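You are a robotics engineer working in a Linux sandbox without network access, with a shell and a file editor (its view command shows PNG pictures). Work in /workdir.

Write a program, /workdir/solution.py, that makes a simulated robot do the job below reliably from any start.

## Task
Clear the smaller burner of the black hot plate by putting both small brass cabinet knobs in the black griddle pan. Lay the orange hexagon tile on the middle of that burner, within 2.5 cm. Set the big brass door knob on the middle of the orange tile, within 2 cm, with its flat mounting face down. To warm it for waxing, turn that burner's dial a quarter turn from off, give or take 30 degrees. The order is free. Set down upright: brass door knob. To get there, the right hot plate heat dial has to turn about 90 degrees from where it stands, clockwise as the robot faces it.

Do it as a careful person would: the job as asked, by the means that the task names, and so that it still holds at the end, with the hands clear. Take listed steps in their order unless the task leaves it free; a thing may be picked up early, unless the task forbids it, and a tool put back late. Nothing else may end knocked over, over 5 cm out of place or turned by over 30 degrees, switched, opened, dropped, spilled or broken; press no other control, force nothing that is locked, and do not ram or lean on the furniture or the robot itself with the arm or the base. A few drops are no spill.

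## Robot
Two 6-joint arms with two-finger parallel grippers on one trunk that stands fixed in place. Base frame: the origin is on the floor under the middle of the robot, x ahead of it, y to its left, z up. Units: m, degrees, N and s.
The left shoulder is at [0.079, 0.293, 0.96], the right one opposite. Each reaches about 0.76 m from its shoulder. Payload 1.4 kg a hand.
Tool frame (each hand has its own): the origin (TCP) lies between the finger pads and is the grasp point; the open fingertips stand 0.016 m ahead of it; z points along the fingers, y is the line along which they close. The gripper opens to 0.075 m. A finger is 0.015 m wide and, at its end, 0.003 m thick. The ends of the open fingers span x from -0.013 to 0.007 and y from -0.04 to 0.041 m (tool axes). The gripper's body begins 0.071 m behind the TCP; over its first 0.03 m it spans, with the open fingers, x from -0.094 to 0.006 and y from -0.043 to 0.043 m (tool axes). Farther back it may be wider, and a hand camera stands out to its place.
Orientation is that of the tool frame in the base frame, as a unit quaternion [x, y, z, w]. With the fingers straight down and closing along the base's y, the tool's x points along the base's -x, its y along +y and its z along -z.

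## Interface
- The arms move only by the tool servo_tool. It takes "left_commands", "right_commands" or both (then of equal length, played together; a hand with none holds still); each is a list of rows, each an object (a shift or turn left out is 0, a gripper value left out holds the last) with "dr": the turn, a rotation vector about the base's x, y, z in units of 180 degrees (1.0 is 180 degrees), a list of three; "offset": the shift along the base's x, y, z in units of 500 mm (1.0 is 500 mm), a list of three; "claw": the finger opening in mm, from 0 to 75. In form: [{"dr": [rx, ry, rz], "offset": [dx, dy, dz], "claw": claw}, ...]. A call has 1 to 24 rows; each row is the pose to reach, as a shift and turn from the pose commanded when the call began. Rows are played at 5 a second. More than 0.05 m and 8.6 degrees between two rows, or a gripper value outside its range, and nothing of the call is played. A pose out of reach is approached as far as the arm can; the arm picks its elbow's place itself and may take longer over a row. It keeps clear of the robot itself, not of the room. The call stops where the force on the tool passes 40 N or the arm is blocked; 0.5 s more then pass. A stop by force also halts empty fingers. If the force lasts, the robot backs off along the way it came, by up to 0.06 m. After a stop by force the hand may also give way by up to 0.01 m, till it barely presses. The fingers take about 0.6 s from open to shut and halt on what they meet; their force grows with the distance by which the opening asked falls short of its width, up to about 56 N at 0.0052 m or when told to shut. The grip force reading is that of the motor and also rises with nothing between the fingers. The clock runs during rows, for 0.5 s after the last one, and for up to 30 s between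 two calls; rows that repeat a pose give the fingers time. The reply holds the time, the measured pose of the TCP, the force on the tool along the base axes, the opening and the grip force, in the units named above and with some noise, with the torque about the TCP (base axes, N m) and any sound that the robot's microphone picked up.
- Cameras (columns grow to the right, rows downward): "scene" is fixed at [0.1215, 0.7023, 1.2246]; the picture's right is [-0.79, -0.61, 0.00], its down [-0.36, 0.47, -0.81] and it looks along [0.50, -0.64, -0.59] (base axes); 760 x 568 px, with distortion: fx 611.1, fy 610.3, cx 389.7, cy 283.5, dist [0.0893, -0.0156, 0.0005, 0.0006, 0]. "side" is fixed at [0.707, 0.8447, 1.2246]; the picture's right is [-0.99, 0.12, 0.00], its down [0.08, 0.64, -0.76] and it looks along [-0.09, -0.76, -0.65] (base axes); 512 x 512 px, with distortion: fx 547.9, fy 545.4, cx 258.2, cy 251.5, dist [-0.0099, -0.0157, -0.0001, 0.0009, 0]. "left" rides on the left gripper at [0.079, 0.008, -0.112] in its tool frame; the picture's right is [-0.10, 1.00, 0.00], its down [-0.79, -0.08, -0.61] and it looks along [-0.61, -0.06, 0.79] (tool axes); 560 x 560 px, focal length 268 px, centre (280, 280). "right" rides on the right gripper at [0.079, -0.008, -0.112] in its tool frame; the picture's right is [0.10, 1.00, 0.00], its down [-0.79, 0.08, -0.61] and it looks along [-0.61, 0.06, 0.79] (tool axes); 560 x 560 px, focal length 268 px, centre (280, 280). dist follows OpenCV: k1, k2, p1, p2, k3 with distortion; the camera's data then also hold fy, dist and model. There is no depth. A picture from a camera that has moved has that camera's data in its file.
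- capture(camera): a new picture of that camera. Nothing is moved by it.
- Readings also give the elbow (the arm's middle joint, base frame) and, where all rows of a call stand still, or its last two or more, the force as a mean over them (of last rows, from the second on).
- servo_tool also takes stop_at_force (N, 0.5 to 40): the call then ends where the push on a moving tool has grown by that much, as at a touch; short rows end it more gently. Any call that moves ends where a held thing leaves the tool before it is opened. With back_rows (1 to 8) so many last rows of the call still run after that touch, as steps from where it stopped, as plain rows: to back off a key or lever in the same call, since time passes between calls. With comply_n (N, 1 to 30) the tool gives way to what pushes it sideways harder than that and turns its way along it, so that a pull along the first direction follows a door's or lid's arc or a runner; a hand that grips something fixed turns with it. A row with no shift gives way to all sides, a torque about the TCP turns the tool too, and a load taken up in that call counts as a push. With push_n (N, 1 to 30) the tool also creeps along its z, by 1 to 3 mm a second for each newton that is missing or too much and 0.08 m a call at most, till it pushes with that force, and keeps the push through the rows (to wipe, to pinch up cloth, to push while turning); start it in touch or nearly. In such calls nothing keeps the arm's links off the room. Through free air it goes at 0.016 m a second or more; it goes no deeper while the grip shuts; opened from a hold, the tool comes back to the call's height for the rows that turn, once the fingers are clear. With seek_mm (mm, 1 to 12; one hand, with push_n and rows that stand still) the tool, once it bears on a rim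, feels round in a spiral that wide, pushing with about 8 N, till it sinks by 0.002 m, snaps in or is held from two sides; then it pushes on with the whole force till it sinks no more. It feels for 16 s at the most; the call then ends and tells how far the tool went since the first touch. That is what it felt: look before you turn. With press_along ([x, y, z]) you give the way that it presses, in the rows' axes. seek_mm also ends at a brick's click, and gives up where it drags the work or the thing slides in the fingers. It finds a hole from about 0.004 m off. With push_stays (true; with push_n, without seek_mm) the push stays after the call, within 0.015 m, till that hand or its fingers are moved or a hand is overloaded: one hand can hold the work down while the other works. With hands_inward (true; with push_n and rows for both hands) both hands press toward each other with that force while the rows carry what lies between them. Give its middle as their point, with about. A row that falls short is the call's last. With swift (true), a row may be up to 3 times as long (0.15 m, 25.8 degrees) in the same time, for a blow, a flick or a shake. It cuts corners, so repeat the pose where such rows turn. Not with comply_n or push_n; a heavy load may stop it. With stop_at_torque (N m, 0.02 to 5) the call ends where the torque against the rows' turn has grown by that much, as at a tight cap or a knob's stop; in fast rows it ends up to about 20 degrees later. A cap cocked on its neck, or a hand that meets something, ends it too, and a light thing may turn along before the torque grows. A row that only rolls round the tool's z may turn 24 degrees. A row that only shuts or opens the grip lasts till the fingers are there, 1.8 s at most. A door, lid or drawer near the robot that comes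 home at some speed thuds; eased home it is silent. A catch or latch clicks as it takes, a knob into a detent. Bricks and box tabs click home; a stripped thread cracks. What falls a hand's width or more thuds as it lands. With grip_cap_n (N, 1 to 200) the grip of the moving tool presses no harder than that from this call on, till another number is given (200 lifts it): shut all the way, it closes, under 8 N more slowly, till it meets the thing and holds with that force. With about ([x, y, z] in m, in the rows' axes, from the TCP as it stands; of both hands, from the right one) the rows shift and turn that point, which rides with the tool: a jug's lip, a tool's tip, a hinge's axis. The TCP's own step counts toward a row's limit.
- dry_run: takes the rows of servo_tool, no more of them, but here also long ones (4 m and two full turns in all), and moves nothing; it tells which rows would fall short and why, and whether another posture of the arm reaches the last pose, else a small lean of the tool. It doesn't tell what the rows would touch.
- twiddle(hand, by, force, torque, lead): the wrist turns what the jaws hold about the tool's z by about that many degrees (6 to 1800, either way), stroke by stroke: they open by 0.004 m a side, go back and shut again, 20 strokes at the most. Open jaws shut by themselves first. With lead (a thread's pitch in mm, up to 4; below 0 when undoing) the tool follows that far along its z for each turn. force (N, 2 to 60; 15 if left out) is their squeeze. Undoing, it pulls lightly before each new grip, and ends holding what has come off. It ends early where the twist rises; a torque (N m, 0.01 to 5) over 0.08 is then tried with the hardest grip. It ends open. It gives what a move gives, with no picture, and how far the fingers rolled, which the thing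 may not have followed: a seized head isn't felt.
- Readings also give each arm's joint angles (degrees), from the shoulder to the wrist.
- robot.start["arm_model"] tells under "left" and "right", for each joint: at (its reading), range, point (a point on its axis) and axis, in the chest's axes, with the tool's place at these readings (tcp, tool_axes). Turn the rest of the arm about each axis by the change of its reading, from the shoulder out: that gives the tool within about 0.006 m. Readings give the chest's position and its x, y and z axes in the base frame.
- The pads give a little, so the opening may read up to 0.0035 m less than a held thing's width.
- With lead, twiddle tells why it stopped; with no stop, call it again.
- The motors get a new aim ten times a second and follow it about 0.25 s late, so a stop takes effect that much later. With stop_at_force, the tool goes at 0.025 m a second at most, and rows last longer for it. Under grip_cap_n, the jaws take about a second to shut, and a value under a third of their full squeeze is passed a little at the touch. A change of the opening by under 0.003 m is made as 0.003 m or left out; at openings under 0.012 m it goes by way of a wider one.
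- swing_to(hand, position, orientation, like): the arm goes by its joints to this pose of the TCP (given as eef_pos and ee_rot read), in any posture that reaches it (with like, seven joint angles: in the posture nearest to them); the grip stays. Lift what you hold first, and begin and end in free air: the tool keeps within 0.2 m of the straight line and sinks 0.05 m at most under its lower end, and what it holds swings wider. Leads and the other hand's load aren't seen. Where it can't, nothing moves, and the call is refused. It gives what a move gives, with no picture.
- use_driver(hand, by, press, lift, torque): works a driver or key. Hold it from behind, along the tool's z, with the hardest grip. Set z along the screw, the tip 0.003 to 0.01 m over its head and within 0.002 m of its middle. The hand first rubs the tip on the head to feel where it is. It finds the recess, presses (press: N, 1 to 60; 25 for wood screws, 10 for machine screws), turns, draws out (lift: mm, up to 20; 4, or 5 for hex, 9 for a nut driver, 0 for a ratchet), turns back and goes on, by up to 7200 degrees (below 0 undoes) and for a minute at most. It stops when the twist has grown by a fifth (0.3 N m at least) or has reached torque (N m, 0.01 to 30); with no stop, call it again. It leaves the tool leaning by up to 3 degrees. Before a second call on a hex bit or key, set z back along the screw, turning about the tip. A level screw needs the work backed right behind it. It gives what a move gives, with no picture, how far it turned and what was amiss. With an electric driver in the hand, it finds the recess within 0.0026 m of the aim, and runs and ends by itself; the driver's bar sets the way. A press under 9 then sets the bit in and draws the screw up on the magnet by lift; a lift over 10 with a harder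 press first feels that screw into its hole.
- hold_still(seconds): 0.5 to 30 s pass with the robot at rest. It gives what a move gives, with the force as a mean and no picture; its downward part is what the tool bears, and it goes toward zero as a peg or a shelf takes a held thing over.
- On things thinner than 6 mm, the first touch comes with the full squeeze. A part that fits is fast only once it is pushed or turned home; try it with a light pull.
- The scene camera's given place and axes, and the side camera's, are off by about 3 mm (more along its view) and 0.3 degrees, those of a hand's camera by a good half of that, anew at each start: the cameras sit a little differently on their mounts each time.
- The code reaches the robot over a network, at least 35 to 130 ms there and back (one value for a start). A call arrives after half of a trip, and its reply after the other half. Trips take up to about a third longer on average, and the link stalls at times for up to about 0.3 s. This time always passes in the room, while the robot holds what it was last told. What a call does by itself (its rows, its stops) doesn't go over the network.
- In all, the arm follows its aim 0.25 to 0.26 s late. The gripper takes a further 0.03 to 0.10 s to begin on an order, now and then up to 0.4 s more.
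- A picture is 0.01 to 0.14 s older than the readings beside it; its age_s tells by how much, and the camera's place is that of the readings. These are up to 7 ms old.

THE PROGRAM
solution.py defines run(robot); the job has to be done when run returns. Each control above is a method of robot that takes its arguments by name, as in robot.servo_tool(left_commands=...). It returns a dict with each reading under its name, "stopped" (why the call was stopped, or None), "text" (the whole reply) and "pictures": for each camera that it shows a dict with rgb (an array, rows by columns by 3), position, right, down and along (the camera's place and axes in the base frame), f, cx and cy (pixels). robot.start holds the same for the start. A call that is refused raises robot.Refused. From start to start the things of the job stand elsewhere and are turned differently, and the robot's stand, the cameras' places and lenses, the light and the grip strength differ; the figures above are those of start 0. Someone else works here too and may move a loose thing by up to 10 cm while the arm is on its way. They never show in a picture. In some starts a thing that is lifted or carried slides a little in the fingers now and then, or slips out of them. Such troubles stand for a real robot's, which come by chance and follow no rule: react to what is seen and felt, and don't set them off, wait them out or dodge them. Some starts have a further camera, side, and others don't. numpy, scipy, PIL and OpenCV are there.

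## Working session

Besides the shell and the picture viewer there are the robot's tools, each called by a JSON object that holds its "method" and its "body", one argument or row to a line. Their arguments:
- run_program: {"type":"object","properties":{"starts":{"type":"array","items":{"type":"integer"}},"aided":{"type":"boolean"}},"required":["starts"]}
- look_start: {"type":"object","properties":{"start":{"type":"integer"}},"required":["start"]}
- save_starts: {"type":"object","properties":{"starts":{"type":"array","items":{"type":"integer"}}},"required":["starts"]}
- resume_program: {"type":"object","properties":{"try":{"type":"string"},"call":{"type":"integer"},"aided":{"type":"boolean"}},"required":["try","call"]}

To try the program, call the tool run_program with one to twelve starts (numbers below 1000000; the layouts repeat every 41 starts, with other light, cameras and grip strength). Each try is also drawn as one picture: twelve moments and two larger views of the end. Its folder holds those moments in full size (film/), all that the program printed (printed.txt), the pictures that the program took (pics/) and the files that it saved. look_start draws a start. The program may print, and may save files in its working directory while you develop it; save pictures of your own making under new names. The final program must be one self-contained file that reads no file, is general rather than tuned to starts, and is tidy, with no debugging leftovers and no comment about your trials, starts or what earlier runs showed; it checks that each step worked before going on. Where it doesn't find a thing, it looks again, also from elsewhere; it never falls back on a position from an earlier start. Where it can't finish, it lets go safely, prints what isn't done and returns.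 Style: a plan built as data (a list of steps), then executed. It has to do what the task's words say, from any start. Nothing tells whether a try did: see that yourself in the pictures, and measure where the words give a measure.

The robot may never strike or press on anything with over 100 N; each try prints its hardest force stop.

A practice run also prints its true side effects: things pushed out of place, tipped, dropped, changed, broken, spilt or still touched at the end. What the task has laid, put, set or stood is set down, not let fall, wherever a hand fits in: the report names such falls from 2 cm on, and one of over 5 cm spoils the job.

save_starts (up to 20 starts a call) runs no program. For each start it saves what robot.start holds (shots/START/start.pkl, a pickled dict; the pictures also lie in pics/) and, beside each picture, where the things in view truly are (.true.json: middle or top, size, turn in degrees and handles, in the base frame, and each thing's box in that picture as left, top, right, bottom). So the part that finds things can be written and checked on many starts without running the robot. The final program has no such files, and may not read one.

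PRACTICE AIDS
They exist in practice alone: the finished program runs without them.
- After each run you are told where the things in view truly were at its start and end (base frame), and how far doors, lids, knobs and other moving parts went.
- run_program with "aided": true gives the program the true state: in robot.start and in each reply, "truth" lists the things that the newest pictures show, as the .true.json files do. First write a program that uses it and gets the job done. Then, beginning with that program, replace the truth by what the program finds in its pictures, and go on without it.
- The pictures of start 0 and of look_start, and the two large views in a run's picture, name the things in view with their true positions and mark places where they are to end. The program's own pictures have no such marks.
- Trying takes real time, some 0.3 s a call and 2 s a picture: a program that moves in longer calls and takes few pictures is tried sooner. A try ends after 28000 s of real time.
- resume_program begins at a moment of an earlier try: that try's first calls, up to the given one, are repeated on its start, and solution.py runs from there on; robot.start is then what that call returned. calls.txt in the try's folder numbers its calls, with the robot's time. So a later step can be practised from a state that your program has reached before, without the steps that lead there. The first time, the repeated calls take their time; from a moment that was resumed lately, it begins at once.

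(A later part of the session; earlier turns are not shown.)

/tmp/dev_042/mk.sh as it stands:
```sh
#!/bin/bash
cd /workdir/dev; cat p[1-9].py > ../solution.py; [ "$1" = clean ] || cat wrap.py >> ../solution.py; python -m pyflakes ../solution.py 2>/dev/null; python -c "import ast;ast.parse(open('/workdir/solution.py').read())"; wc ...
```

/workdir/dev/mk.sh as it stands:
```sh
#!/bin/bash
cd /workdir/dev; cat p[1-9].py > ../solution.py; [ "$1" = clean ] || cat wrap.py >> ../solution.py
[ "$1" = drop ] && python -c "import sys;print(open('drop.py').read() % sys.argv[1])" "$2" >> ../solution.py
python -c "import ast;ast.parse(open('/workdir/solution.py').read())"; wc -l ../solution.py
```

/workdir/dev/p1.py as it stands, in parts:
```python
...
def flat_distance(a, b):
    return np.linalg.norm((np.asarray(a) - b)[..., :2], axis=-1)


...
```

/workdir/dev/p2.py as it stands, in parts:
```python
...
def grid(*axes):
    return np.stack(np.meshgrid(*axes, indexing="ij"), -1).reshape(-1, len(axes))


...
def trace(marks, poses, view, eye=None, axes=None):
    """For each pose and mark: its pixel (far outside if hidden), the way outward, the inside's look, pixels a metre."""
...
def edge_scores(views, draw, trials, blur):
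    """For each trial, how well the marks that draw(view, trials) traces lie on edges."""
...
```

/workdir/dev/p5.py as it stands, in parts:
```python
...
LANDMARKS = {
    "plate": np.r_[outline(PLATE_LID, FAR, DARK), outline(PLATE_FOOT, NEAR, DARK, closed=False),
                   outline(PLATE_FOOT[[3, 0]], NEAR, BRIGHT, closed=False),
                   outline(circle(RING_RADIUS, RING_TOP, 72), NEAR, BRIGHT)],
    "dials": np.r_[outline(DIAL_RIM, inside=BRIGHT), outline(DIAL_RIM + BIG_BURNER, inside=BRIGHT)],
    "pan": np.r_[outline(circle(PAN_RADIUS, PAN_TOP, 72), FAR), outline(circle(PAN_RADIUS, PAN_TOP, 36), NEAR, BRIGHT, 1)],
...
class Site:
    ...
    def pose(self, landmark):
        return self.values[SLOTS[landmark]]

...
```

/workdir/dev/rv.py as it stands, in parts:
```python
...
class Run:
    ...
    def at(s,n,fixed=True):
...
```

```bash
cd /workdir/dev && cat p5.py
```

```text
# ---------------------------------------------------------------- the work place

# Heights are above the counter. The hot plate's own frame starts under the middle of its smaller burner,
# with x away from the dials and y toward the bigger burner.
COUNTER_HEIGHT = 0.44
PLATE_TOP, RING_TOP, BURNER_TOP, PAN_FLOOR, PAN_TOP = 0.0645, 0.0655, 0.075, 0.0795, 0.091
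BURNER_RADIUS, RING_RADIUS, PAN_RADIUS, PAN_FLOOR_RADIUS = 0.0725, 0.0805, 0.125, 0.103
BIG_BURNER = np.array([0.0, 0.25, 0.0])
PLATE_LID = rectangle(-0.1248, 0.1238, -0.124, 0.374, 0.0616)
PLATE_FOOT = rectangle(-0.1348, 0.1217, -0.1226, 0.373, 0.0097)
DIAL_FOOT, DIAL_AXIS, DIAL_WIDTH = np.array([-0.138, 0.0, 0.0375]), np.array([0.977, 0.0, -0.21]), 0.034
DIAL_RIM = DIAL_FOOT + circle(0.016, count=24) @ turn(1, -78).T
LANDMARKS = {
    "plate": np.r_[outline(PLATE_LID, FAR, DARK), outline(PLATE_FOOT, NEAR, DARK, closed=False),
                   outline(PLATE_FOOT[[3, 0]], NEAR, BRIGHT, closed=False),
                   outline(circle(RING_RADIUS, RING_TOP, 72), NEAR, BRIGHT)],
    "dials": np.r_[outline(DIAL_RIM, inside=BRIGHT), outline(DIAL_RIM + BIG_BURNER, inside=BRIGHT)],
    "pan": np.r_[outline(circle(PAN_RADIUS, PAN_TOP, 72), FAR), outline(circle(PAN_RADIUS, PAN_TOP, 36), NEAR, BRIGHT, 1)],
    "counter": outline([0.9 * Y, 0 * Y], inside=BRIGHT, closed=False),
    "counter's end": outline([0 * X, 0.45 * X], inside=BRIGHT, closed=False),
}
# Where the poses of the landmarks and the errors of the cameras and joints stand among the fitted values.
SLOTS = {"plate": [0, 1, 2, 3], "dials": [0, 1, 2, 3], "pan": [4, 5, 2, 3], "counter": [6, 7, 2, 8], "counter's end": [6, 7, 2, 8],
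         "scene": np.arange(9, 15), "side": np.arange(15, 21), "left": np.arange(21, 27), "right": np.arange(27, 33),
         "left play": np.arange(33, 39), "right play": np.arange(39, 45),
         "left base": np.arange(45, 48), "right base": np.arange(48, 51)}
POSE_DOUBT = [0.015, 0.015, 0.003, 3.0, 0.01, 0.01, 0.01, 0.01, 1.0]
CAMERA_DOUBT = [0.004] * 3 + [0.3] * 3
JOINT_DOUBT = [0.4, 0.3, 0.3, 2.8, 1.8, 2.8]
JOINT_PLAY = [0.2, 0.2, 0.25, 0.35, 0.3, 0.3]
BASE_DOUBT = [0.003] * 3
FIRST_SPREAD = np.diag(np.r_[POSE_DOUBT, 2 * CAMERA_DOUBT, 2 * JOINT_DOUBT, 2 * JOINT_PLAY, 2 * BASE_DOUBT] ** 2)
HOME, HOME_ERROR = np.array([0.0, 33.0, 80.0, 53.0, 0.0, 0.0]), np.array([0.005, 0.002, 0.002])
FLEX = np.array([0.0, 0.0, 0.5, 0.8, 0.0, 0.0])
# How a hand's camera may sit off its given place (along its own axes), and the edges of a finger that tell (tool axes).
MOUNT_SHIFTS, MOUNT_DOUBT = grid(*[np.linspace(-0.0048, 0.0048, 25)] * 2, np.linspace(-0.009, 0.009, 31)), [0.0015, 0.0015, 0.003]
FINGER_EDGES = (np.array([(-0.0439, 0.0014, -0.029), (-0.0058, -0.0004, 0.0132)]),
                np.array([(0.0061, 0.0027, 0.0122), (0.006, 0.0073, -0.0127), (0.006, 0.0181, -0.0384)]))


def arm_errors(side, values, joints):
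    """The shifted base of an arm, and the offsets on these read joint angles, that give its hand's true pose.

    Each joint has a lasting offset, some play, and flexes under the weight of the next link.
    The base is shifted so that the lasting offsets leave the TCP nearly in its place in the home posture.
    """
    lasting, play, shift = (values[..., SLOTS[side + part]] for part in ("", " play", " base"))
    base = arm_base(side) + HOME_ERROR * [1, SIDES[side], 1] + shift + forward(0, HOME)[0] - forward(0, HOME + lasting)[0]
    slopes = np.cumsum(joints) - joints[0] + WRIST_KINK * (np.arange(6) > 2)
    return base, lasting + play + FLEX * np.sin(np.radians(slopes))


def hand_hulls(opening):
    """Convex sets of points (tool axes) round the fingers and the gripper's body."""
    finger = np.array([[0.008, -0.001, 0.018], [-0.014, -0.001, 0.018], [0.008, 0.005, 0.018], [0.008, -0.001, -0.066],
                       [0.008, 0.03, -0.066], [0.008, 0.03, -0.05], [-0.085, -0.001, -0.055], [-0.085, 0.02, -0.055]])
    finger += opening / 2 * Y
    return [finger, finger * [1, -1, 1], grid([0.008, -0.09], [-0.058, 0.058], [-0.057, -0.085]),
            grid([0.0, -0.088], [-0.044, 0.044], [-0.08, -0.17])]


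class Site:
    """The hot plate, the pan and the counter, fitted together with the errors of the cameras and the joints."""

    def __init__(self, robot, arms):
        self.robot, self.arms = robot, arms
        self.values = np.zeros(len(FIRST_SPREAD))
        self.spread = FIRST_SPREAD.copy()
        self.last_looked = {side: arm.read_joints() for side, arm in arms.items()}
        self.mount_scores = dict.fromkeys(arms, -0.05 * np.square(MOUNT_SHIFTS / MOUNT_DOUBT).sum(1))
        self.fixed = [name for name in robot.start["pictures"] if name not in arms]

    def pose(self, landmark):
        return self.values[SLOTS[landmark]]

    def point(self, local, landmark="plate"):
        return placed(np.atleast_2d(local), self.pose(landmark)).reshape(np.shape(local))

    def local(self, points):
        """Points in the hot plate's own frame."""
        pose = self.pose("plate")
        return (points - pose[:3]) @ turn(2, pose[3])

    def solids(self):
        """What stands in the arms' way, by name. An oven with things on it adjoins the counter's right end."""
        _, _, floor, heading = self.pose("plate")
        along, pan = self.pose("counter")[3], self.pose("pan")[:3]
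        return {
            "counter": Solid(self.point([0.26, 0.7, 0], "counter"), (0.26, 0.7), floor, along),
            "oven": Solid(self.point([0.26, -0.3, 0], "counter"), (0.26, 0.3), floor + 0.3, along),
            "things on the oven": Solid(self.point([0.29, -0.3, 0], "counter"), (0.23, 0.295), floor + 0.47, along),
            "plate": Solid(self.point(PLATE_LID.mean(0)), tuple(np.ptp(PLATE_LID, axis=0)[:2] / 2), floor + PLATE_TOP, heading),
            "burner": Solid(self.point(0 * Z), (BURNER_RADIUS,), floor + BURNER_TOP),
            "pan": Solid(pan, (PAN_FLOOR_RADIUS,), floor + PAN_FLOOR),
            "pan rim": Solid(pan, (PAN_RADIUS,), floor + PAN_TOP, hollow=PAN_FLOOR_RADIUS),
        }

    def view(self, camera):
        """A new picture, placed as well as is known, with the arms masked out."""
        view = View(self.robot.capture(camera=camera)["pictures"][camera])
        view.camera, view.mount = camera, (view.eye, view.axes)
        if camera in self.arms:
            view.joints = self.arms[camera].read_joints()
            tcp, axes = forward(arm_base(camera), view.joints)
            view.mount = (view.eye - tcp) @ axes, axes.T @ view.axes
            self.check_mount(view, self.arms[camera])
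        view.eye, view.axes = self.camera_pose(view, self.values)
        for side, arm in self.arms.items():
            tcp, axes = arm.pose()
            for hull in hand_hulls(arm.opening()):
                view.cover(tcp + hull @ axes.T)
            if side != camera:
                bones = skeleton(arm.read_base, arm.posture(tcp, axes)[0])[:4]
                for ends in zip(bones, bones[1:]):
                    view.cover((np.array(ends)[:, None] + 0.06 * np.r_[np.eye(3), -np.eye(3)]).reshape(-1, 3))
        view.plain *= view.free
        return view

    def check_mount(self, view, arm):
        """Gather evidence of where a hand's camera sits, from where the open fingers show in its picture."""
        if arm.opening() < 0.04:
            return
        tcp, tool = arm.read_pose()
        eye, axes = (view.eye - tcp) @ tool, tool.T @ view.axes
        marks = np.concatenate([outline((edge + arm.opening() / 2 * Y) * [1, side, 1], spacing=0.004, closed=False)
                                for edge in FINGER_EDGES for side in (1, -1)])
        poses = -MOUNT_SHIFTS @ axes.T @ np.eye(3, 4)
        scores = edge_scores([view], lambda view, trials: trace(marks, trials, view, eye, axes), poses, 1.0)
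        self.mount_scores[arm.side] = self.mount_scores[arm.side] + scores

    def camera_pose(self, view, values):
        eye, axes = view.mount
        if view.camera not in self.arms:
            errors = values[..., SLOTS[view.camera]]
            return eye + errors[..., :3], spin(errors[..., 3:]) @ axes
        base, offset = arm_errors(view.camera, values, view.joints)
        tcp, tool = forward(base, shortened(base - arm_base(view.camera), view.joints + offset))
        return tcp + tool @ (eye + axes @ MOUNT_SHIFTS[self.mount_scores[view.camera].argmax()]), tool @ axes

    def tracer(self, views, landmarks=LANDMARKS, thin=1):
        """A function that traces the landmarks in one of these views for trials of all the values."""
        screens = [self.solids()[name] for name in ("plate", "pan", "pan rim")]
        marks = {(view, name): LANDMARKS[name][in_sight(self.point(LANDMARKS[name][:, :3], name), view.eye, screens)][::thin]
                 for view in views for name in landmarks}

        def draw(view, trials):
            eye, axes = self.camera_pose(view, trials)
            return np.concatenate([trace(marks[view, name], trials[:, SLOTS[name]], view, eye[:, None], axes)
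                                   for name in landmarks], axis=1)
        return draw

    def adopt(self, values, spread, views):
        self.values, self.spread = values, spread
        for side, arm in self.arms.items():
            arm.base, arm.offset = arm_errors(side, values, arm.read_joints())
        for view in views:
            view.eye, view.axes = self.camera_pose(view, values)

    def align(self, view, landmarks, trials=5000):
        """Search as widely as the doubt goes for the values that explain a picture, then fit them.

        Returns the share of the marks in sight that found their edge.
        """
        views = [view]
        draw, sketch = self.tracer(views, landmarks), self.tracer(views, landmarks, thin=3)
        random, root = np.random.default_rng(0), np.linalg.cholesky(self.spread)
        steps = np.zeros((1, len(self.values)))
        for blur, width, kept in ((8, 1.2, 400), (4, 0.35, 150), (2.5, 0.18, 60), (1.5, 0.1, 30)):
            steps = steps[random.integers(len(steps), size=trials)] + width * random.normal(size=(trials, len(self.values)))
            steps = steps[np.argsort(-edge_scores(views, sketch, self.values + steps @ root.T, blur))[:kept * trials // 5000]]
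        fits = [fit_edges(views, draw, self.values, self.spread, self.values + root @ step) for step in (0 * steps[0], *steps[::3])]
        values, spread, found, sought = max(fits, key=lambda fit: fit[2] - np.square(np.linalg.solve(root, fit[0] - self.values)).sum() / 2)
        self.adopt(values, spread, views)
        return found / (sought + 10)

    def refit(self, views, landmarks):
        """Fit all values afresh to these views."""
        prior = np.where(np.arange(len(self.values)) < len(POSE_DOUBT), self.values, 0)
        prior[SLOTS["plate"][2]] = COUNTER_HEIGHT
        self.adopt(*fit_edges(views, self.tracer(views, landmarks), prior, FIRST_SPREAD, self.values, (4, 3, 2))[:2], views)

    def search(self, views, landmark, beside, xs, ys, turns=(0,)):
        """Put a landmark in that one of these poses, given in another one's frame, in which its outline shows best."""
        poses = grid(xs, ys, [0], turns)
        poses = np.c_[self.point(poses[:, :3], beside), self.pose(beside)[3] + poses[:, 3]]
        scores = edge_scores(views, lambda view, trials: trace(LANDMARKS[landmark], trials, view), poses, 1.5)
        self.values[SLOTS[landmark]] = poses[scores.argmax()]

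    def find_plate(self, views):
        body = np.r_[outline(PLATE_LID, FAR, DARK, 0.04), outline(PLATE_FOOT, NEAR, DARK, 0.04)]
        rings = np.r_[outline(circle(BURNER_RADIUS, BURNER_TOP, 12), spacing=1),
                      outline(circle(PAN_RADIUS, PAN_TOP) + BIG_BURNER, spacing=1)]
        poses = grid(np.arange(0.3, 0.85, 0.015), np.arange(-0.65, 0.5, 0.015), [COUNTER_HEIGHT], np.arange(-60, 61, 4))
        scores = edge_scores(views, lambda view, trials: trace(body, trials, view), poses, 5)
        best = np.argsort(-scores)[:3000]
        scores = scores[best] + edge_scores(views, lambda view, trials: trace(rings, trials, view), poses[best], 4)
        self.values[SLOTS["plate"]] = poses[best[scores.argmax()]]
        self.values[SLOTS["pan"][:2]] = self.point(BIG_BURNER)[:2]

    def survey(self, fixed, hands):
        """Find the landmarks and the arms' errors from scratch. Returns whether all pictures bear them out.

        In the end each picture is matched anew to what the others show, in case it had locked on to wrong edges.
        """
        self.adopt(np.zeros(len(FIRST_SPREAD)), FIRST_SPREAD.copy(), fixed + hands)
        self.find_plate(fixed)
        for view in fixed:
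            self.align(view, ["plate"])
        self.search(fixed, "pan", "plate", *(BIG_BURNER[:2, None] + np.arange(-0.06, 0.061, 0.003)))
        self.search(fixed, "counter", "plate", np.arange(-0.45, -0.14, 0.002), [-0.3], np.arange(-1, 8.1, 0.5))
        self.refit(fixed, ["plate", "pan", "counter"])
        for view in hands:
            self.align(view, ["plate", "pan", "counter"])
        views, shares = fixed + hands, []
        self.search(views, "counter's end", "counter", [0], np.arange(-0.5, 0.1, 0.002))
        for view in views:
            self.refit([other for other in views if other is not view], LANDMARKS)
            shares.append(self.align(view, LANDMARKS))
        self.refit(views, LANDMARKS)
        return min(shares) > 0.38

    def update(self, view, afresh=False):
        """Let a new picture of a hand's camera correct that arm's joint offsets; afresh, little is taken as known."""
        lasting, play = SLOTS[view.camera], SLOTS[f"{view.camera} play"]
        kept = np.ones(len(self.values))
        kept[play] = 0.8 * np.exp(-np.abs(view.joints - self.last_looked[view.camera]).max() / 30)
        self.values = kept * self.values
        self.spread = self.spread * np.outer(kept, kept) + FIRST_SPREAD * (1 - kept ** 2)
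        self.spread[lasting, lasting] += afresh * np.square(JOINT_DOUBT) / 2
        self.last_looked[view.camera] = view.joints
        return self.align(view, LANDMARKS, 5000 if afresh else 2000)
```

```bash
cd /workdir/dev && python - <<'E'
import glob,re,numpy as np
n=0;moves={}
for f in sorted(glob.glob('../runs/0[3-6]*_start*/printed.txt')):
    t=open(f).read()
    p=[eval(x) for x in re.findall(r'TRUE griddle pan (\[[^\]]*\])',t)]
    if p:
        n+=1
        d=np.linalg.norm(np.array(p)-p[0],axis=1).max()
        if d>.004: print(f.split('/')[2],'pan',round(d,3))
    for m in re.findall(r'Trouble: the (?:first |second )?(.*) is no longer',t): moves[m]=moves.get(m,0)+1
print(n,moves)
E
for r in 046_start28 046_start4; do grep -B4 -A6 'tile is no longer' ../runs/$r/printed.txt | cut -c1-170; done; cat p2.py | sed -n '95,181p'
```

```text
036_start103 pan 0.08
051_start17 pan 0.009
052_start17 pan 0.014
052_start20 pan 0.012
052_start58 pan 0.013
052_start61 pan 0.012
054_start225 pan 0.013
055_start222 pan 0.012
057_start213 pan 0.005
136 {'door knob': 22, 'tile': 24, 'cabinet knob': 57}
      [71] TRUE hexagon floor tile [0.181, -0.49, 0.493] 133.0 0
   [73] observe ri sc si tile e[-0.5 -1.6  0.3] door e[-0.9 -1.6  0. ] firs e[ 0.1 -0.  -0. ] seco e[ 0.1  0.2 -0. ] box [ 0.2 -2.3] 2
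Next: the tile on the burner
   [75] travel right c2.1 h-88 p18 i0 err [-1.1  0.4 -1.6]
Trouble: the tile is no longer where it was
   [77] grip [75.] 0.0748 err [-0.9  0.3 -1.2] F [-0.1, 0.2, -1.6]
   [78] travel right c0.2 h-32 p80 i321 err [-1.1  0.3  0.7]
   [79] update 0.50 True [-0.2  0.2  0.4 -2.1 -0.6  3.8]
   [81] observe ri sc si tile e[-0.9 -2.5  0.3] door e[-0.2 -2.7  0. ] firs e[ 0.6 -0.5 -0. ] seco e[ 0.6  0.5 -0. ] box [ 0.5 -2.5] 0
Next: the tile on the burner
   [82] travel right c1.7 h-90 p18 i0 err [-2.1  0.4 -2. ]
Trouble: the tile is no longer where it was
   [84] grip [75.] 0.0748 err [-0.5  0.4 -1.6] F [-1.6, 0.8, -2.8]
   [85] travel right c0.2 h-32 p80 i321 err [ 1.6 -1.6  1.5]
   [86] update 0.49 True [-0.2  0.2  0.4 -2.1 -0.7  3.8]
   [88] observe ri sc si tile e[-0.9 -2.5  0.3] door e[-0.5 -3.1  0. ] firs e[ 0.6 -0.5 -0. ] seco e[ 0.3  0.1 -0. ] box [ 0.5 -2.5] 0
Next: the tile on the burner
   [89] travel right c1.7 h-90 p18 i0 err [-2.4 -0.2 -2.7]
Trouble: the tile is no longer where it was
   [91] grip [75.] 0.0748 err [-2.2 -0.4 -1.3] F [-0.3, 0.3, -2.9]
   [92] travel right c0.2 h-32 p80 i321 err [ 2.4 -3.5  0.8]
   [93] update 0.49 True [-0.2  0.2  0.4 -2.2 -0.7  3.8]
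   [95] observe ri sc si tile e[-0.5 -2.2  0.3] door e[-0.1 -2.8  0. ] firs e[ 0.6 -0.5 -0. ] seco e[ 0.6  0.4 -0. ] box [-0.5 -2.2] 0
Next: the tile on the burner
   [96] travel right c2.4 h-90 p18 i0 err [-2.3 -0.2 -0.5]
   [66] observe le sc si tile e[  0.7 -11.8  -0.3] door e[  2.6 -11.4   0. ] firs e[ 1.4 -1.3 -0. ] seco e[ 0.4 -2.1 -0. ] box [-3.3 -0.8] 0
Next: the tile drawn over an edge
   [67] travel left c0.1 h10 p90 i12 err [-2.9  0.2  0.2]
   [68] travel right c4.1 h0 p75 i20 err [-2.5 -0.6 -1. ]
Trouble: the tile is no longer where it was
   [70] grip [64.8] 0.065 err [-1.2 -0.7 -0.3] F [-2.3, -0.1, 0.8]
   [71] travel right c0.0 h19 p70 i312 err [-1.4  1.5  0.3]
   [72] update 0.50 True [ 0.3  0.1 -0.2  0.3  0.3 -3.9]
   [74] observe ri sc si tile e[ 1.3 -2.2 -0.9] door e[ 0.7 -1.9  0. ] firs e[ 0.7 -0.8 -0. ] seco e[-0.3 -1.  -0. ] box [-0.7 -3.2] -3
Next: the tile drawn over an edge
   [75] travel right c1.8 h-3 p75 i60 err [-0.1  0.  -2.9]

def grid(*axes):
    return np.stack(np.meshgrid(*axes, indexing="ij"), -1).reshape(-1, len(axes))


def circle(radius, height=0.0, count=16):
    return radius * level(np.arange(count) * 360 / count) + height * Z


def rectangle(front, back, right, left, height=0.0):
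    return np.array([(front, right, height), (back, right, height), (back, left, height), (front, left, height)])


def placed(points, poses):
    """Points of a thing's own frame, for poses given as x, y, z and heading."""
    poses = np.asarray(poses, float)
    return points @ np.swapaxes(turn(2, poses[..., 3]), -1, -2) + poses[..., None, :3]


def outline(corners, shows=ALL_ROUND, inside=EITHER, spacing=0.01, closed=True):
    """Marks along a level polygon that runs anticlockwise.

    Each holds a point, one just ahead of it, on which side of the thing it shows and how the inside looks.
    """
    corners = np.asarray(corners, float)
    marks = []
    for start, end in list(zip(corners, np.roll(corners, -1, 0)))[:None if closed else -1]:
        length = np.linalg.norm(end - start)
        count = max(int(length / spacing), 1)
        for part in (np.arange(count) + 0.5) / count:
            point = start + part * (end - start)
            marks.append([*point, *(point + 0.0005 * (end - start) / length), shows, inside])
    return np.array(marks)


def trace(marks, poses, view, eye=None, axes=None):
    """For each pose and mark: its pixel (far outside if hidden), the way outward, the inside's look, pixels a metre."""
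    points, ahead = placed(marks[:, :3], poses), placed(marks[:, 3:6], poses)
    way, sight = ahead - points, (view.eye if eye is None else eye) - points
    shown = (way[..., 1] * sight[..., 0] - way[..., 0] * sight[..., 1]) * marks[:, 6] >= 0
    pixels = view.pixels(points, eye, axes)
    outward = (view.pixels(ahead, eye, axes) - pixels)[..., ::-1] * [-1, 1]
    outward /= np.linalg.norm(outward, axis=-1, keepdims=True) + 1e-9
    return np.dstack([np.where(shown[..., None], pixels, -1e4), outward, np.broadcast_to(marks[:, 7], shown.shape),
                      view.focal[0] / np.linalg.norm(sight, axis=-1)])


def edge_scores(views, draw, trials, blur):
    """For each trial, how well the marks that draw(view, trials) traces lie on edges."""
    scores = np.zeros(len(trials))
    for view in views:
        ways = view.edge_field(blur)
        for batch in np.array_split(np.arange(len(trials)), len(trials) // 1000 + 1):
            marks = draw(view, trials[batch])
            back = marks[..., 2] - 1j * marks[..., 3]
            seen = view.sample(ways, marks[..., :2])
            match = np.where(marks[..., 4] == EITHER, seen[..., 1] * back ** 2, seen[..., 0] * back * marks[..., 4])
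            scores[batch] += match.real.sum(-1)
    return scores


def fit_edges(views, draw, prior, spread, guess, reaches=(6, 4, 2.5, 2)):
    """Fit values, with a prior and its covariance, so that the traced marks lie on edges.

    Returns the values, their covariance, how many marks found an edge and how many were in sight.
    """
    values = np.array(guess, float)
    firmness = np.linalg.inv(spread)
    nudges = np.sqrt(np.diag(spread)) / 100
    for reach in reaches:
        found = [np.zeros((0, len(values) + 3))]
        for view in views:
            marks = draw(view, values + np.r_[[0 * nudges], np.diag(nudges)])
            marks = marks[:, view.sample(view.free, marks[..., :2]).all(0)]
            if marks.size:
                slopes = ((marks[1:, :, :2] - marks[0, :, :2]) * marks[0, :, 2:4]).sum(-1).T / nudges
                found.append(np.column_stack([*view.nearest_edges(marks[0], reach + 1), marks[0, :, 5], slopes]))
        found = np.concatenate(found)
        misses, weights, scales, slopes = *found[:, :3].T, found[:, 3:]
        change = np.zeros(len(values))
        for width in np.maximum(reach / np.array([1, 2, 3, 3]), 1):
            trust = weights / (1 + ((misses - slopes @ change) / np.maximum(width, SHAPE_DOUBT * scales)) ** 2) ** 2
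            pull = slopes.T * trust / (1 + (MARK_DOUBT * scales) ** 2)
            covariance = np.linalg.inv(pull @ slopes + firmness)
            change = covariance @ (pull @ misses + firmness @ (prior - values))
        values = values + change
    return values, covariance, trust.sum(), len(trust)
```

```bash
cd /workdir/dev && grep -n -B8 -A8 'TRUE griddle pan' ../runs/036_start103/printed.txt | cut -c1-200 | tail -50; grep -c . ../runs/036_start103/printed.txt
```

```text
1-      [0] TRUE cabinet knob [0.59, -0.02, 0.527] 180.0 0
2-      [0] TRUE cabinet knob [0.65, 0.0, 0.527] 180.0 0
3:      [0] TRUE griddle pan [0.686, 0.167, 0.537] -30.0 0
4-      [0] TRUE hexagon floor tile [0.5, -0.27, 0.493] 180.0 0
5-      [0] TRUE brass door knob [0.594, -0.27, 0.472] -1.0 0
6-      [0] TRUE finish nail box [0.5, -0.27, 0.465] 180.0 0
7-      [0] TRUE hot plate [0.635, 0.09, 0.477] -90.0 0
8-   [4] survey True [639.3 -36.5 442. ] 0.1 pan [-19.4 239.7] corner [-239.6 -416.6] [-0.1  0.   0.   3.  -0.5 -0.9] [ 0.   0.   0.   0.9  0.2 -1.4]
9-   [5] travel left c0.1 h10 p90 i12 err [-0.7  0.4 -0.4]
10-   [6] travel right c0.0 h16 p70 i312 err [ 0.5 -0.2 -0.3]
11-   [8] travel right c0.1 h-10 p90 i12 err [-0.7 -0.5 -1.8]
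--
53-   [63] grip [32.   6.5] 0.0311 err [ 3.  -0.1  5.2] F [-20.8, 11.2, 25.5]
54-   [64] grip [28.   6.5] 0.0276 err [ 3.4 -0.   5.5] F [-20.3, 11.5, 26.3]
55-   [65] grip [24.   6.5] 0.0273 err [ 4.  -0.3  5.5] F [-6.9, 4.0, 15.2]
56-   [66] grip [ 0. 18.] 0.0269 err [ 3.5 -0.4  5.5] F [-17.3, 9.9, 23.3]
57-   [67] took second cabinet knob [ 6.7 -0.   9.6] w 0.0269 err [ -6.1   5.4 -14.5]
58-   [68] travel left c0.0 h-8 p32 i0 err [-20.9   6.7 -25.6]
59-      [69] TRUE cabinet knob [0.671, 0.273, 0.532] 151.0 0
60-      [69] TRUE cabinet knob [0.58, 0.229, 0.528] -167.0 6
61:      [69] TRUE griddle pan [0.718, 0.222, 0.536] -77.0 0
62-   [69] update 0.18 False [ 0.1  0.1  0.   3.6 -0.4 -0.5]
63-   [69] held [ 6.7 -0.   9.6] -> [13.   0.  11.2] turn [-0. -1. -0.] before e[-3.6  5.7  5.3] after e[-5.8  5.9 -0.8] w 0.0269
64-   [74] settle [ 8.5 -2.   7.9] sag [-0.7 -2.7  0.9 -0.4 -1.5 -0.4]
65-   [76] grip [50.] 0.05 err [-1.4  1.5 -4.3] F [0.1, -0.7, -0.8]
66-      [79] TRUE cabinet knob [0.692, 0.283, 0.533] 147.0 7
67-      [79] TRUE cabinet knob [0.601, 0.228, 0.527] -165.0 0
68:      [79] TRUE griddle pan [0.736, 0.229, 0.537] -81.0 7
69-   [79] update 0.14 False [ 0.2  0.2 -0.   3.7 -0.4 -0.4]
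70-   [81] observe ['left', 'scene', 'side'] tile e[-0.4  0.   0.2] door e[-0.5  0.7  0. ] firs e[  4.1  -2.9 -18.9] seco e[-1.   1.9  5. ]
71-Next: both cabinet knobs in the pan
72-   [82] travel left c12.9 h-32 p44 i0 err [-2.8  4.3  2.3]
73-Trouble: the first cabinet knob is no longer where it was
74-   [84] grip [70.] 0.07 err [2.4 2.4 7.1] F [-5.3, -0.5, 2.8]
75-   [85] travel left c0.0 h-27 p70 i312 err [-8.1 -3.  -3.5]
76-   [86] update 0.59 True [ 0.2  0.2  0.4  3.7 -0.5 -0.6]
103
```

View /workdir/runs/036_start103/film.png

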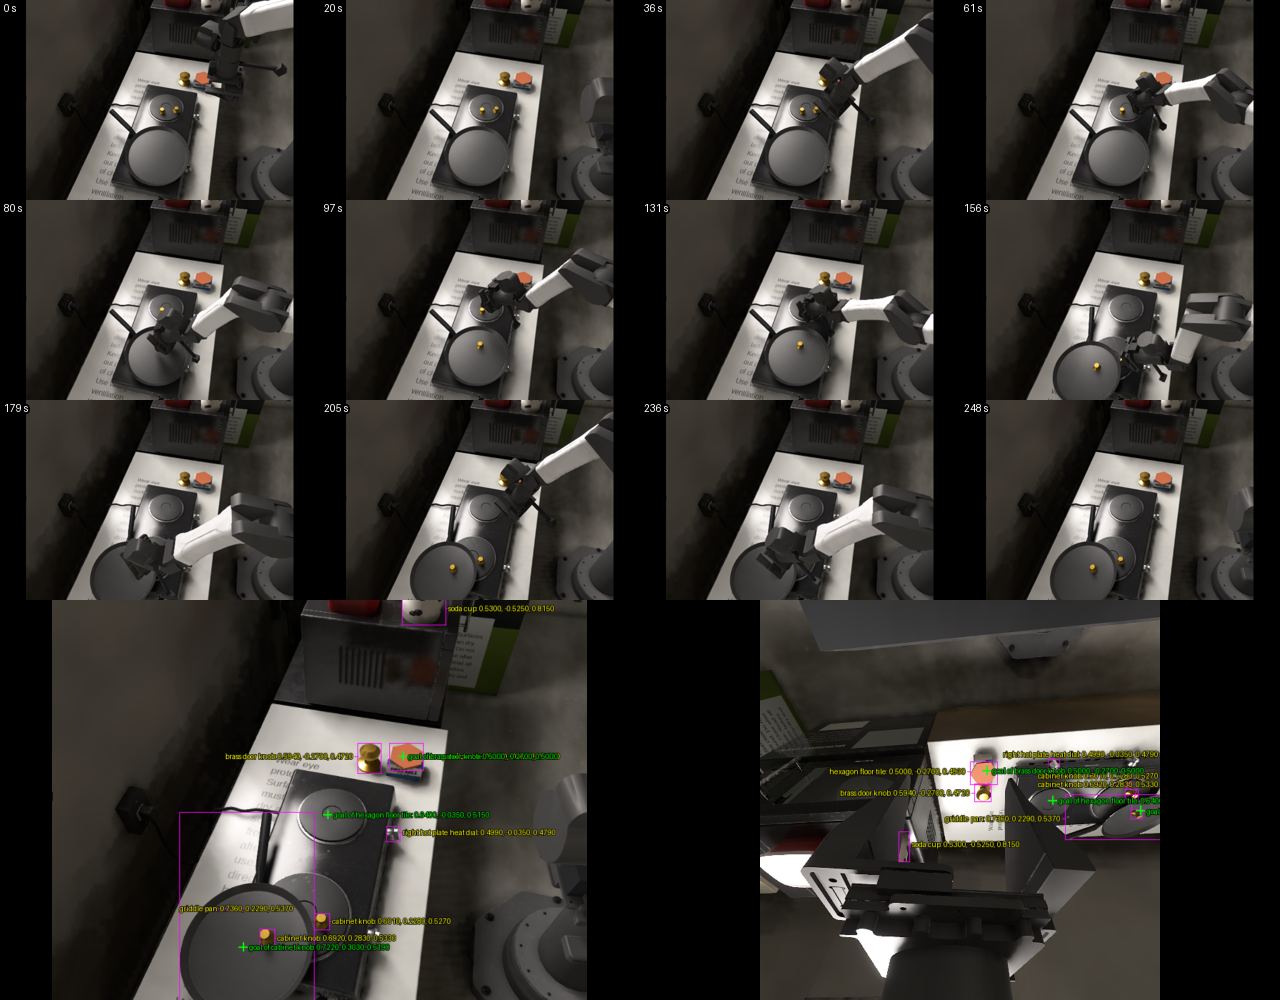

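```bash
cd /workdir/dev && cat rv.py ed.py; sed -n 1,94p p2.py
```

```text
exec(open('ld.py').read())
import pickle,json,re
from PIL import Image
def pic(f): return dict(json.load(open(f)),rgb=np.array(Image.open(f[:-4]+'png').convert('RGB')))
class Run:
    def __init__(s,name):
        s.d='/workdir/runs/'+name; s.U=pickle.load(open(s.d+'/upd.pkl','rb'))
        s.F=[f for f in sorted(glob.glob(s.d+'/pics/*.json')) if not f.endswith('true.json')]
        s.log=open(s.d+'/printed.txt').read()
    def truth(s,n,name):
        L=[(int(m[1]),eval(m[2]),float(m[3]),float(m[4])) for m in re.finditer(r'\[(\d+)\] TRUE %s (\[.*?\]) (\S+) (\S+)'%name,s.log)]
        return [l for l in L if l[0]<=n+2]
    def at(s,n,fixed=True):
        u=[u for u in s.U if u['n']==n][0]; side=u['side']; r={**u['replies']['left'],**{k:v for k,v in u['replies']['right'].items() if k.startswith('right')}}
        ax=Rotation.from_quat(r[side+'_ee_rot']).as_matrix(); e=r[side+'_eef_pos']+ax@[.079,.008*SIDES[side],-.112]
        k=sum(x['side']==side and x['n']<=n for x in s.U)
        H=[f for f in s.F if f.endswith(side+'.json')]; c=[(np.linalg.norm(json.load(open(f))['position']-e)+1e-4*abs(i-k-2),f) for i,f in enumerate(H)]
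        f=min(c)[1]; P={side:pic(f)}
        for g in s.F[s.F.index(f)+1:]:
            cam=g.split('_')[-1][:-5]
            if cam in SIDES or cam in P: break
            P[cam]=pic(g)
        class R:
            start=dict(r,pictures={c:pic(g) for g in s.F if '/000_' in g for c in [g.split('_')[-1][:-5]]})
            capture=staticmethod(lambda camera:dict(pictures=P))
        job=Job(R); job.site.adopt(u['values'].copy(),FIRST_SPREAD*.05,[])
        return job,[job.site.view(c) for c in P if fixed or c==side]
def ed(f, *pairs):
    s = open('/workdir/dev/' + f).read()
    for a, b in zip(pairs[::2], pairs[1::2]):
        assert s.count(a) == 1, (f, s.count(a), a)
        s = s.replace(a, b)
    open('/workdir/dev/' + f, 'w').write(s)


# ---------------------------------------------------------------- pictures

NEAR, FAR, ALL_ROUND = 1, -1, 0
DARK, BRIGHT, EITHER = 1, -1, 0
SHAPE_DOUBT, MARK_DOUBT = 0.0012, 0.003


class View:
    """A picture without lens distortion, its camera's place (eye) and axes (right, down, along as columns)."""

    def __init__(self, picture):
        self.focal = np.array([picture["f"], picture.get("fy", picture["f"])])
        self.middle = np.array([picture["cx"], picture["cy"]]) - 0.5
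        lens = np.array([[self.focal[0], 0, self.middle[0]], [0, self.focal[1], self.middle[1]], [0, 0, 1]])
        dist = np.array(picture.get("dist", np.zeros(5)), float)
        rgb = np.ascontiguousarray(picture["rgb"][..., :3], np.uint8)
        self.size = np.array(rgb.shape[1::-1])
        inside = cv2.undistort(np.full(rgb.shape[:2], 255, np.uint8), lens, dist) // 250
        self.free = cv2.erode(inside, np.ones((7, 7), np.uint8), borderValue=0)
        self.eye = np.array(picture["position"], float)
        self.axes = Rotation.from_matrix(np.transpose([picture["right"], picture["down"], picture["along"]])).as_matrix()
        rgb = cv2.GaussianBlur(cv2.undistort(rgb, lens, dist).astype(np.float32), (0, 0), 0.6)
        self.tone = np.sqrt(rgb.mean(-1) + 4)
        self.colours, self.blue = self.colour_maps(rgb)
        self.plain = (1 - sum(self.colours.values())) * (rgb.max(-1) < 240)

    @staticmethod
    def colour_maps(rgb):
        """How surely each pixel is brass or orange, and how surely blue, once the light's colour cast is taken out."""
        high = rgb.max(-1)
        grey = (high < 245) & (high - rgb.min(-1) < 0.33 * high)
        white = rgb[grey & (high >= np.percentile(high[grey], 75))].mean(0)
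        red, green, blue = np.moveaxis(rgb / white, -1, 0)
        warm = np.clip(((red - blue) / (red + 0.08) - 0.16) / 0.24, 0, 1)
        yellow = np.clip(((green - blue) / np.maximum(red - blue, 0.01) - 0.42) / 0.14, 0, 1)
        pink = np.clip(((red - green) / (red + 0.5) - 0.06) / 0.08, 0, 1)
        colours = {"brass": warm * yellow * (green < 1.05 * red), "orange": np.maximum(warm, pink) * (1 - yellow) * (green > 0.3 * red)}
        return colours, np.clip(((blue - red) / (blue + 0.08) - 0.08) / 0.3, 0, 1)

    def pixels(self, points, eye=None, axes=None):
        """Where points show; those behind the camera land far outside the picture."""
        local = (points - (self.eye if eye is None else eye)) @ (self.axes if axes is None else axes)
        depth = local[..., 2:]
        return np.where(depth > 0.01, local[..., :2] / np.maximum(depth, 0.01) * self.focal + self.middle, -1e4)

    def rays(self, pixels):
        flat = (pixels - self.middle) / self.focal
        return np.concatenate([flat, np.ones_like(flat[..., :1])], -1) @ self.axes.T

    def at_height(self, pixel, height):
        ray = self.rays(pixel)
        return self.eye + ray * (height - self.eye[2]) / min(ray[2], -1e-3)

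    def sample(self, image, pixels):
        """The image at these pixels; beyond the picture its border, which is never free."""
        column, row = np.moveaxis(np.clip(np.rint(pixels), 0, self.size - 1).astype(int), -1, 0)
        return image[row, column]

    def cover(self, points):
        """Leave out what the convex hull of these points hides."""
        pixels = self.pixels(points)
        pixels = pixels[np.abs(pixels).max(-1) < 9e3]
        if len(pixels) > 2:
            cv2.fillConvexPoly(self.free, cv2.convexHull(pixels.astype(np.int32)), 0)

    def edge_field(self, blur):
        """For each pixel the way toward the brighter side, and the edge's way without that sign (angle doubled)."""
        grey = cv2.GaussianBlur(self.tone, (0, 0), 1.0)
        slope = (cv2.Sobel(grey, -1, 1, 0) + 1j * cv2.Sobel(grey, -1, 0, 1)) / 8
        way = slope / (np.abs(slope) + 1e-6)
        crest = cv2.Canny(np.int16(slope.real * 1000), np.int16(slope.imag * 1000), 60, 120, L2gradient=True) > 0
        strength = np.minimum(np.abs(slope), 0.5) * crest * self.free
        parts = np.stack([way * strength, way ** 2 * strength], -1).astype(np.complex64)
        return cv2.GaussianBlur(parts.view(np.float32), (0, 0), blur).view(np.complex64)

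    def nearest_edges(self, marks, reach):
        """How far the best edge lies outside each traced mark, in pixels, and how much it counts."""
        steps = np.arange(-reach - 1, reach + 1.01, 0.5)
        pixels, outward, contrast = marks[:, None, :2], marks[:, None, 2:4], marks[:, 4:5]
        profile = 0
        for shift in (-2, 0, 2):
            places = (pixels + steps[:, None] * outward + shift * outward[..., ::-1] * [-1, 1]).astype(np.float32)
            profile = profile + cv2.remap(self.tone, places, None, cv2.INTER_LINEAR, borderMode=cv2.BORDER_REPLICATE) / 3
        rise = profile[:, 2:] - profile[:, :-2]
        rise = np.where(contrast == EITHER, np.abs(rise), rise * contrast)
        before, here, after = rise[:, :-2], rise[:, 1:-1], rise[:, 2:]
        merit = here * (here >= before) * (here >= after) * np.exp(-0.5 * (steps[2:-2] / reach) ** 2)
        best = np.arange(len(marks)), merit.argmax(1)
        fine = 0.25 * (before[best] - after[best]) / np.minimum(before[best] - 2 * here[best] + after[best], -1e-6)
        found = merit[best] > 0
        return steps[2:-2][best[1]] + fine * found, np.clip((here[best] - 0.12) / 0.4, 0, 1) * found
```

```bash
cd /workdir/dev && ./mk.sh >/dev/null && cat ld.py && cat > t20.py <<'E'
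exec(open('rv.py').read())
import time
rng=np.random.default_rng(0)
for name in sys.argv[1:]:
    R=Run(name); out=[]
    for m in re.finditer(r'\[(\d+)\] observe (le|ri) sc( si)?',R.log):
        n=max([u['n'] for u in R.U if u['n']<=int(m[1])],default=None)
        if n is None: continue
        job,views=R.at(n)
        if len(views)<2: continue
        s=job.site; t=time.time()
        for vs in (views, views[:2]):
            poses=s.pose('pan')+grid(*[np.linspace(-.12,.12,61)]*2,[0],[0])
            sc=edge_scores(vs,lambda v,tr:trace(LANDMARKS['pan'],tr,v),poses,2)
            d=flat_distance(poses,np.r_[s.pose('pan')])
            out.append('%.1f/%.1f/%.1f'%(sc[d<.0065].max(),sc[d>.02].max(),np.percentile(sc[d>.02],90)))
    print(name,len(views),' '.join(out[::2]),'|',' '.join(out[1::2]))
E
OMP_NUM_THREADS=1 python t20.py 058_start228 058_start229 058_start233 058_start236 058_start239 054_start206 055_start222 2>&1 | cut -c1-330
```

```text
import glob,os
exec(''.join(open(f'/workdir/dev/p{k}.py').read() for k in range(1,10) if os.path.exists(f'/workdir/dev/p{k}.py')))
from util import start,truth,frame,save
import time,sys
np.set_printoptions(precision=1,suppress=True,linewidth=220)
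class Fake:
    def __init__(s,n,side=True):
        s.start=start(n)
        if not side: s.start['pictures'].pop('side',0)
    def capture(s,camera): return s.start
def show(site,v,k=1.0,extra=None):
    im=cv2.resize((255*(v.rgb/255.)**.6*(.6+.4*v.free[...,None])).astype(np.uint8),None,fx=k,fy=k,interpolation=cv2.INTER_CUBIC)
    P=site.tracer([v])(v,site.values[None])[0,:,:2]
    for u in P[v.sample(v.free,P)>0]: cv2.circle(im,tuple(((u+.5)*k).astype(int)),1,(0,255,0),-1)
    if extra is not None:
        for u in v.pixels(extra): cv2.circle(im,tuple(((u+.5)*k).astype(int)),1,(255,0,255),-1)
    return im[::-1,::-1] if v.camera in SIDES else im
def mont(ims,cols,h=400,name='c1.png'):
    ims=[cv2.resize(i,(int(i.shape[1]*h/i.shape[0]),h),interpolation=cv2.INTER_AREA) for i in ims]
    rows=[np.hstack(ims[i:i+cols]) for i in range(0,len(ims),cols)]; W=max(r.shape[1] for r in rows)
    save(name,np.vstack([np.pad(r,((0,0),(0,W-r.shape[1]),(0,0))) for r in rows]))
_view=Site.view
def _v(s,camera,reply=None):
    if reply is None: return _view(s,camera)
    r=s.robot
    class C: capture=staticmethod(lambda camera:reply)
    s.robot=C; v=_view(s,camera); s.robot=r; return v
Site.view=_v
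058_start228 3 13.6/4.4/1.5 14.5/4.8/2.1 12.8/4.7/2.1 11.4/3.4/1.4 11.3/3.6/1.4 11.1/3.4/1.4 13.7/4.6/1.8 12.3/5.3/2.8 | 8.1/2.6/1.0 9.8/3.4/1.8 7.3/2.8/1.4 6.7/2.2/1.0 5.8/1.8/0.8 5.7/2.0/0.7 9.1/2.8/1.4 6.8/3.7/2.1
058_start229 3 14.2/5.2/1.6 13.0/4.8/1.3 13.3/4.4/1.5 10.7/4.0/1.2 13.6/5.2/1.6 10.4/4.3/1.0 13.6/6.0/2.7 10.2/3.5/0.6 14.1/6.6/2.5 | 8.9/3.2/1.1 8.1/3.2/0.9 8.9/3.6/1.2 5.3/2.2/0.8 8.2/3.1/1.2 5.1/2.5/0.5 8.3/4.3/2.2 6.3/2.4/0.5 8.7/4.9/2.1
058_start233 3 13.0/5.8/1.8 11.5/5.1/1.7 13.9/5.8/1.8 10.5/4.5/1.2 14.3/5.0/1.8 9.2/4.2/1.4 11.7/4.8/1.4 12.3/4.7/1.7 10.5/4.3/1.9 12.2/5.7/2.9 | 8.5/3.3/1.3 6.8/3.1/1.0 9.6/3.5/1.2 5.6/1.9/0.6 9.9/2.9/1.2 5.3/2.0/0.8 7.0/2.3/0.7 7.5/2.4/1.1 5.6/2.4/1.3 7.4/3.5/2.7
058_start236 3 11.1/5.0/1.5 11.2/4.7/1.8 10.3/4.9/1.8 9.3/4.5/1.2 9.3/4.7/2.1 11.0/5.1/1.5 8.3/4.1/1.4 9.2/4.6/1.4 10.6/4.8/1.6 11.2/6.8/3.9 | 7.5/3.4/1.0 7.7/3.4/1.4 6.7/3.4/1.4 5.7/2.7/1.0 5.8/3.3/1.5 8.0/4.2/1.3 4.7/2.2/0.9 5.5/2.7/0.9 6.9/3.0/1.0 7.8/5.3/3.5
058_start239 3 13.6/5.3/1.7 13.8/5.8/1.9 13.7/6.1/1.6 10.8/4.7/1.6 11.8/4.9/1.6 13.0/5.1/1.8 11.9/5.8/2.7 12.3/6.2/2.8 | 8.4/2.9/1.0 8.8/3.8/1.3 9.1/3.6/1.1 5.7/2.2/0.8 6.6/2.5/0.8 9.4/3.3/1.5 6.8/3.7/2.0 7.2/3.6/2.1
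054_start206 3 11.2/5.6/1.4 13.5/4.8/1.4 10.3/5.0/1.3 10.4/4.1/1.2 10.4/4.2/1.2 9.6/4.3/1.3 10.6/4.2/1.0 10.7/4.4/1.0 13.2/4.7/1.4 8.9/3.7/1.1 13.5/6.4/2.6 | 6.7/4.0/1.0 7.6/2.9/0.8 6.8/3.5/1.1 4.6/2.2/0.7 4.5/2.2/0.7 3.8/2.4/0.7 4.7/2.2/0.6 4.7/2.3/0.6 7.3/2.9/0.8 3.0/1.8/0.6 7.6/4.5/2.1
055_start222 3 12.5/4.6/1.7 12.5/5.3/1.7 10.7/4.7/1.5 10.6/4.7/1.6 11.4/4.8/1.6 13.1/5.6/2.0 10.9/5.3/2.3 11.1/5.3/2.2 | 7.9/2.9/1.1 7.6/2.9/1.1 5.9/2.2/1.0 5.8/2.4/1.0 6.5/2.6/1.0 8.2/3.2/1.4 6.1/3.2/1.7 6.3/3.0/1.6
```

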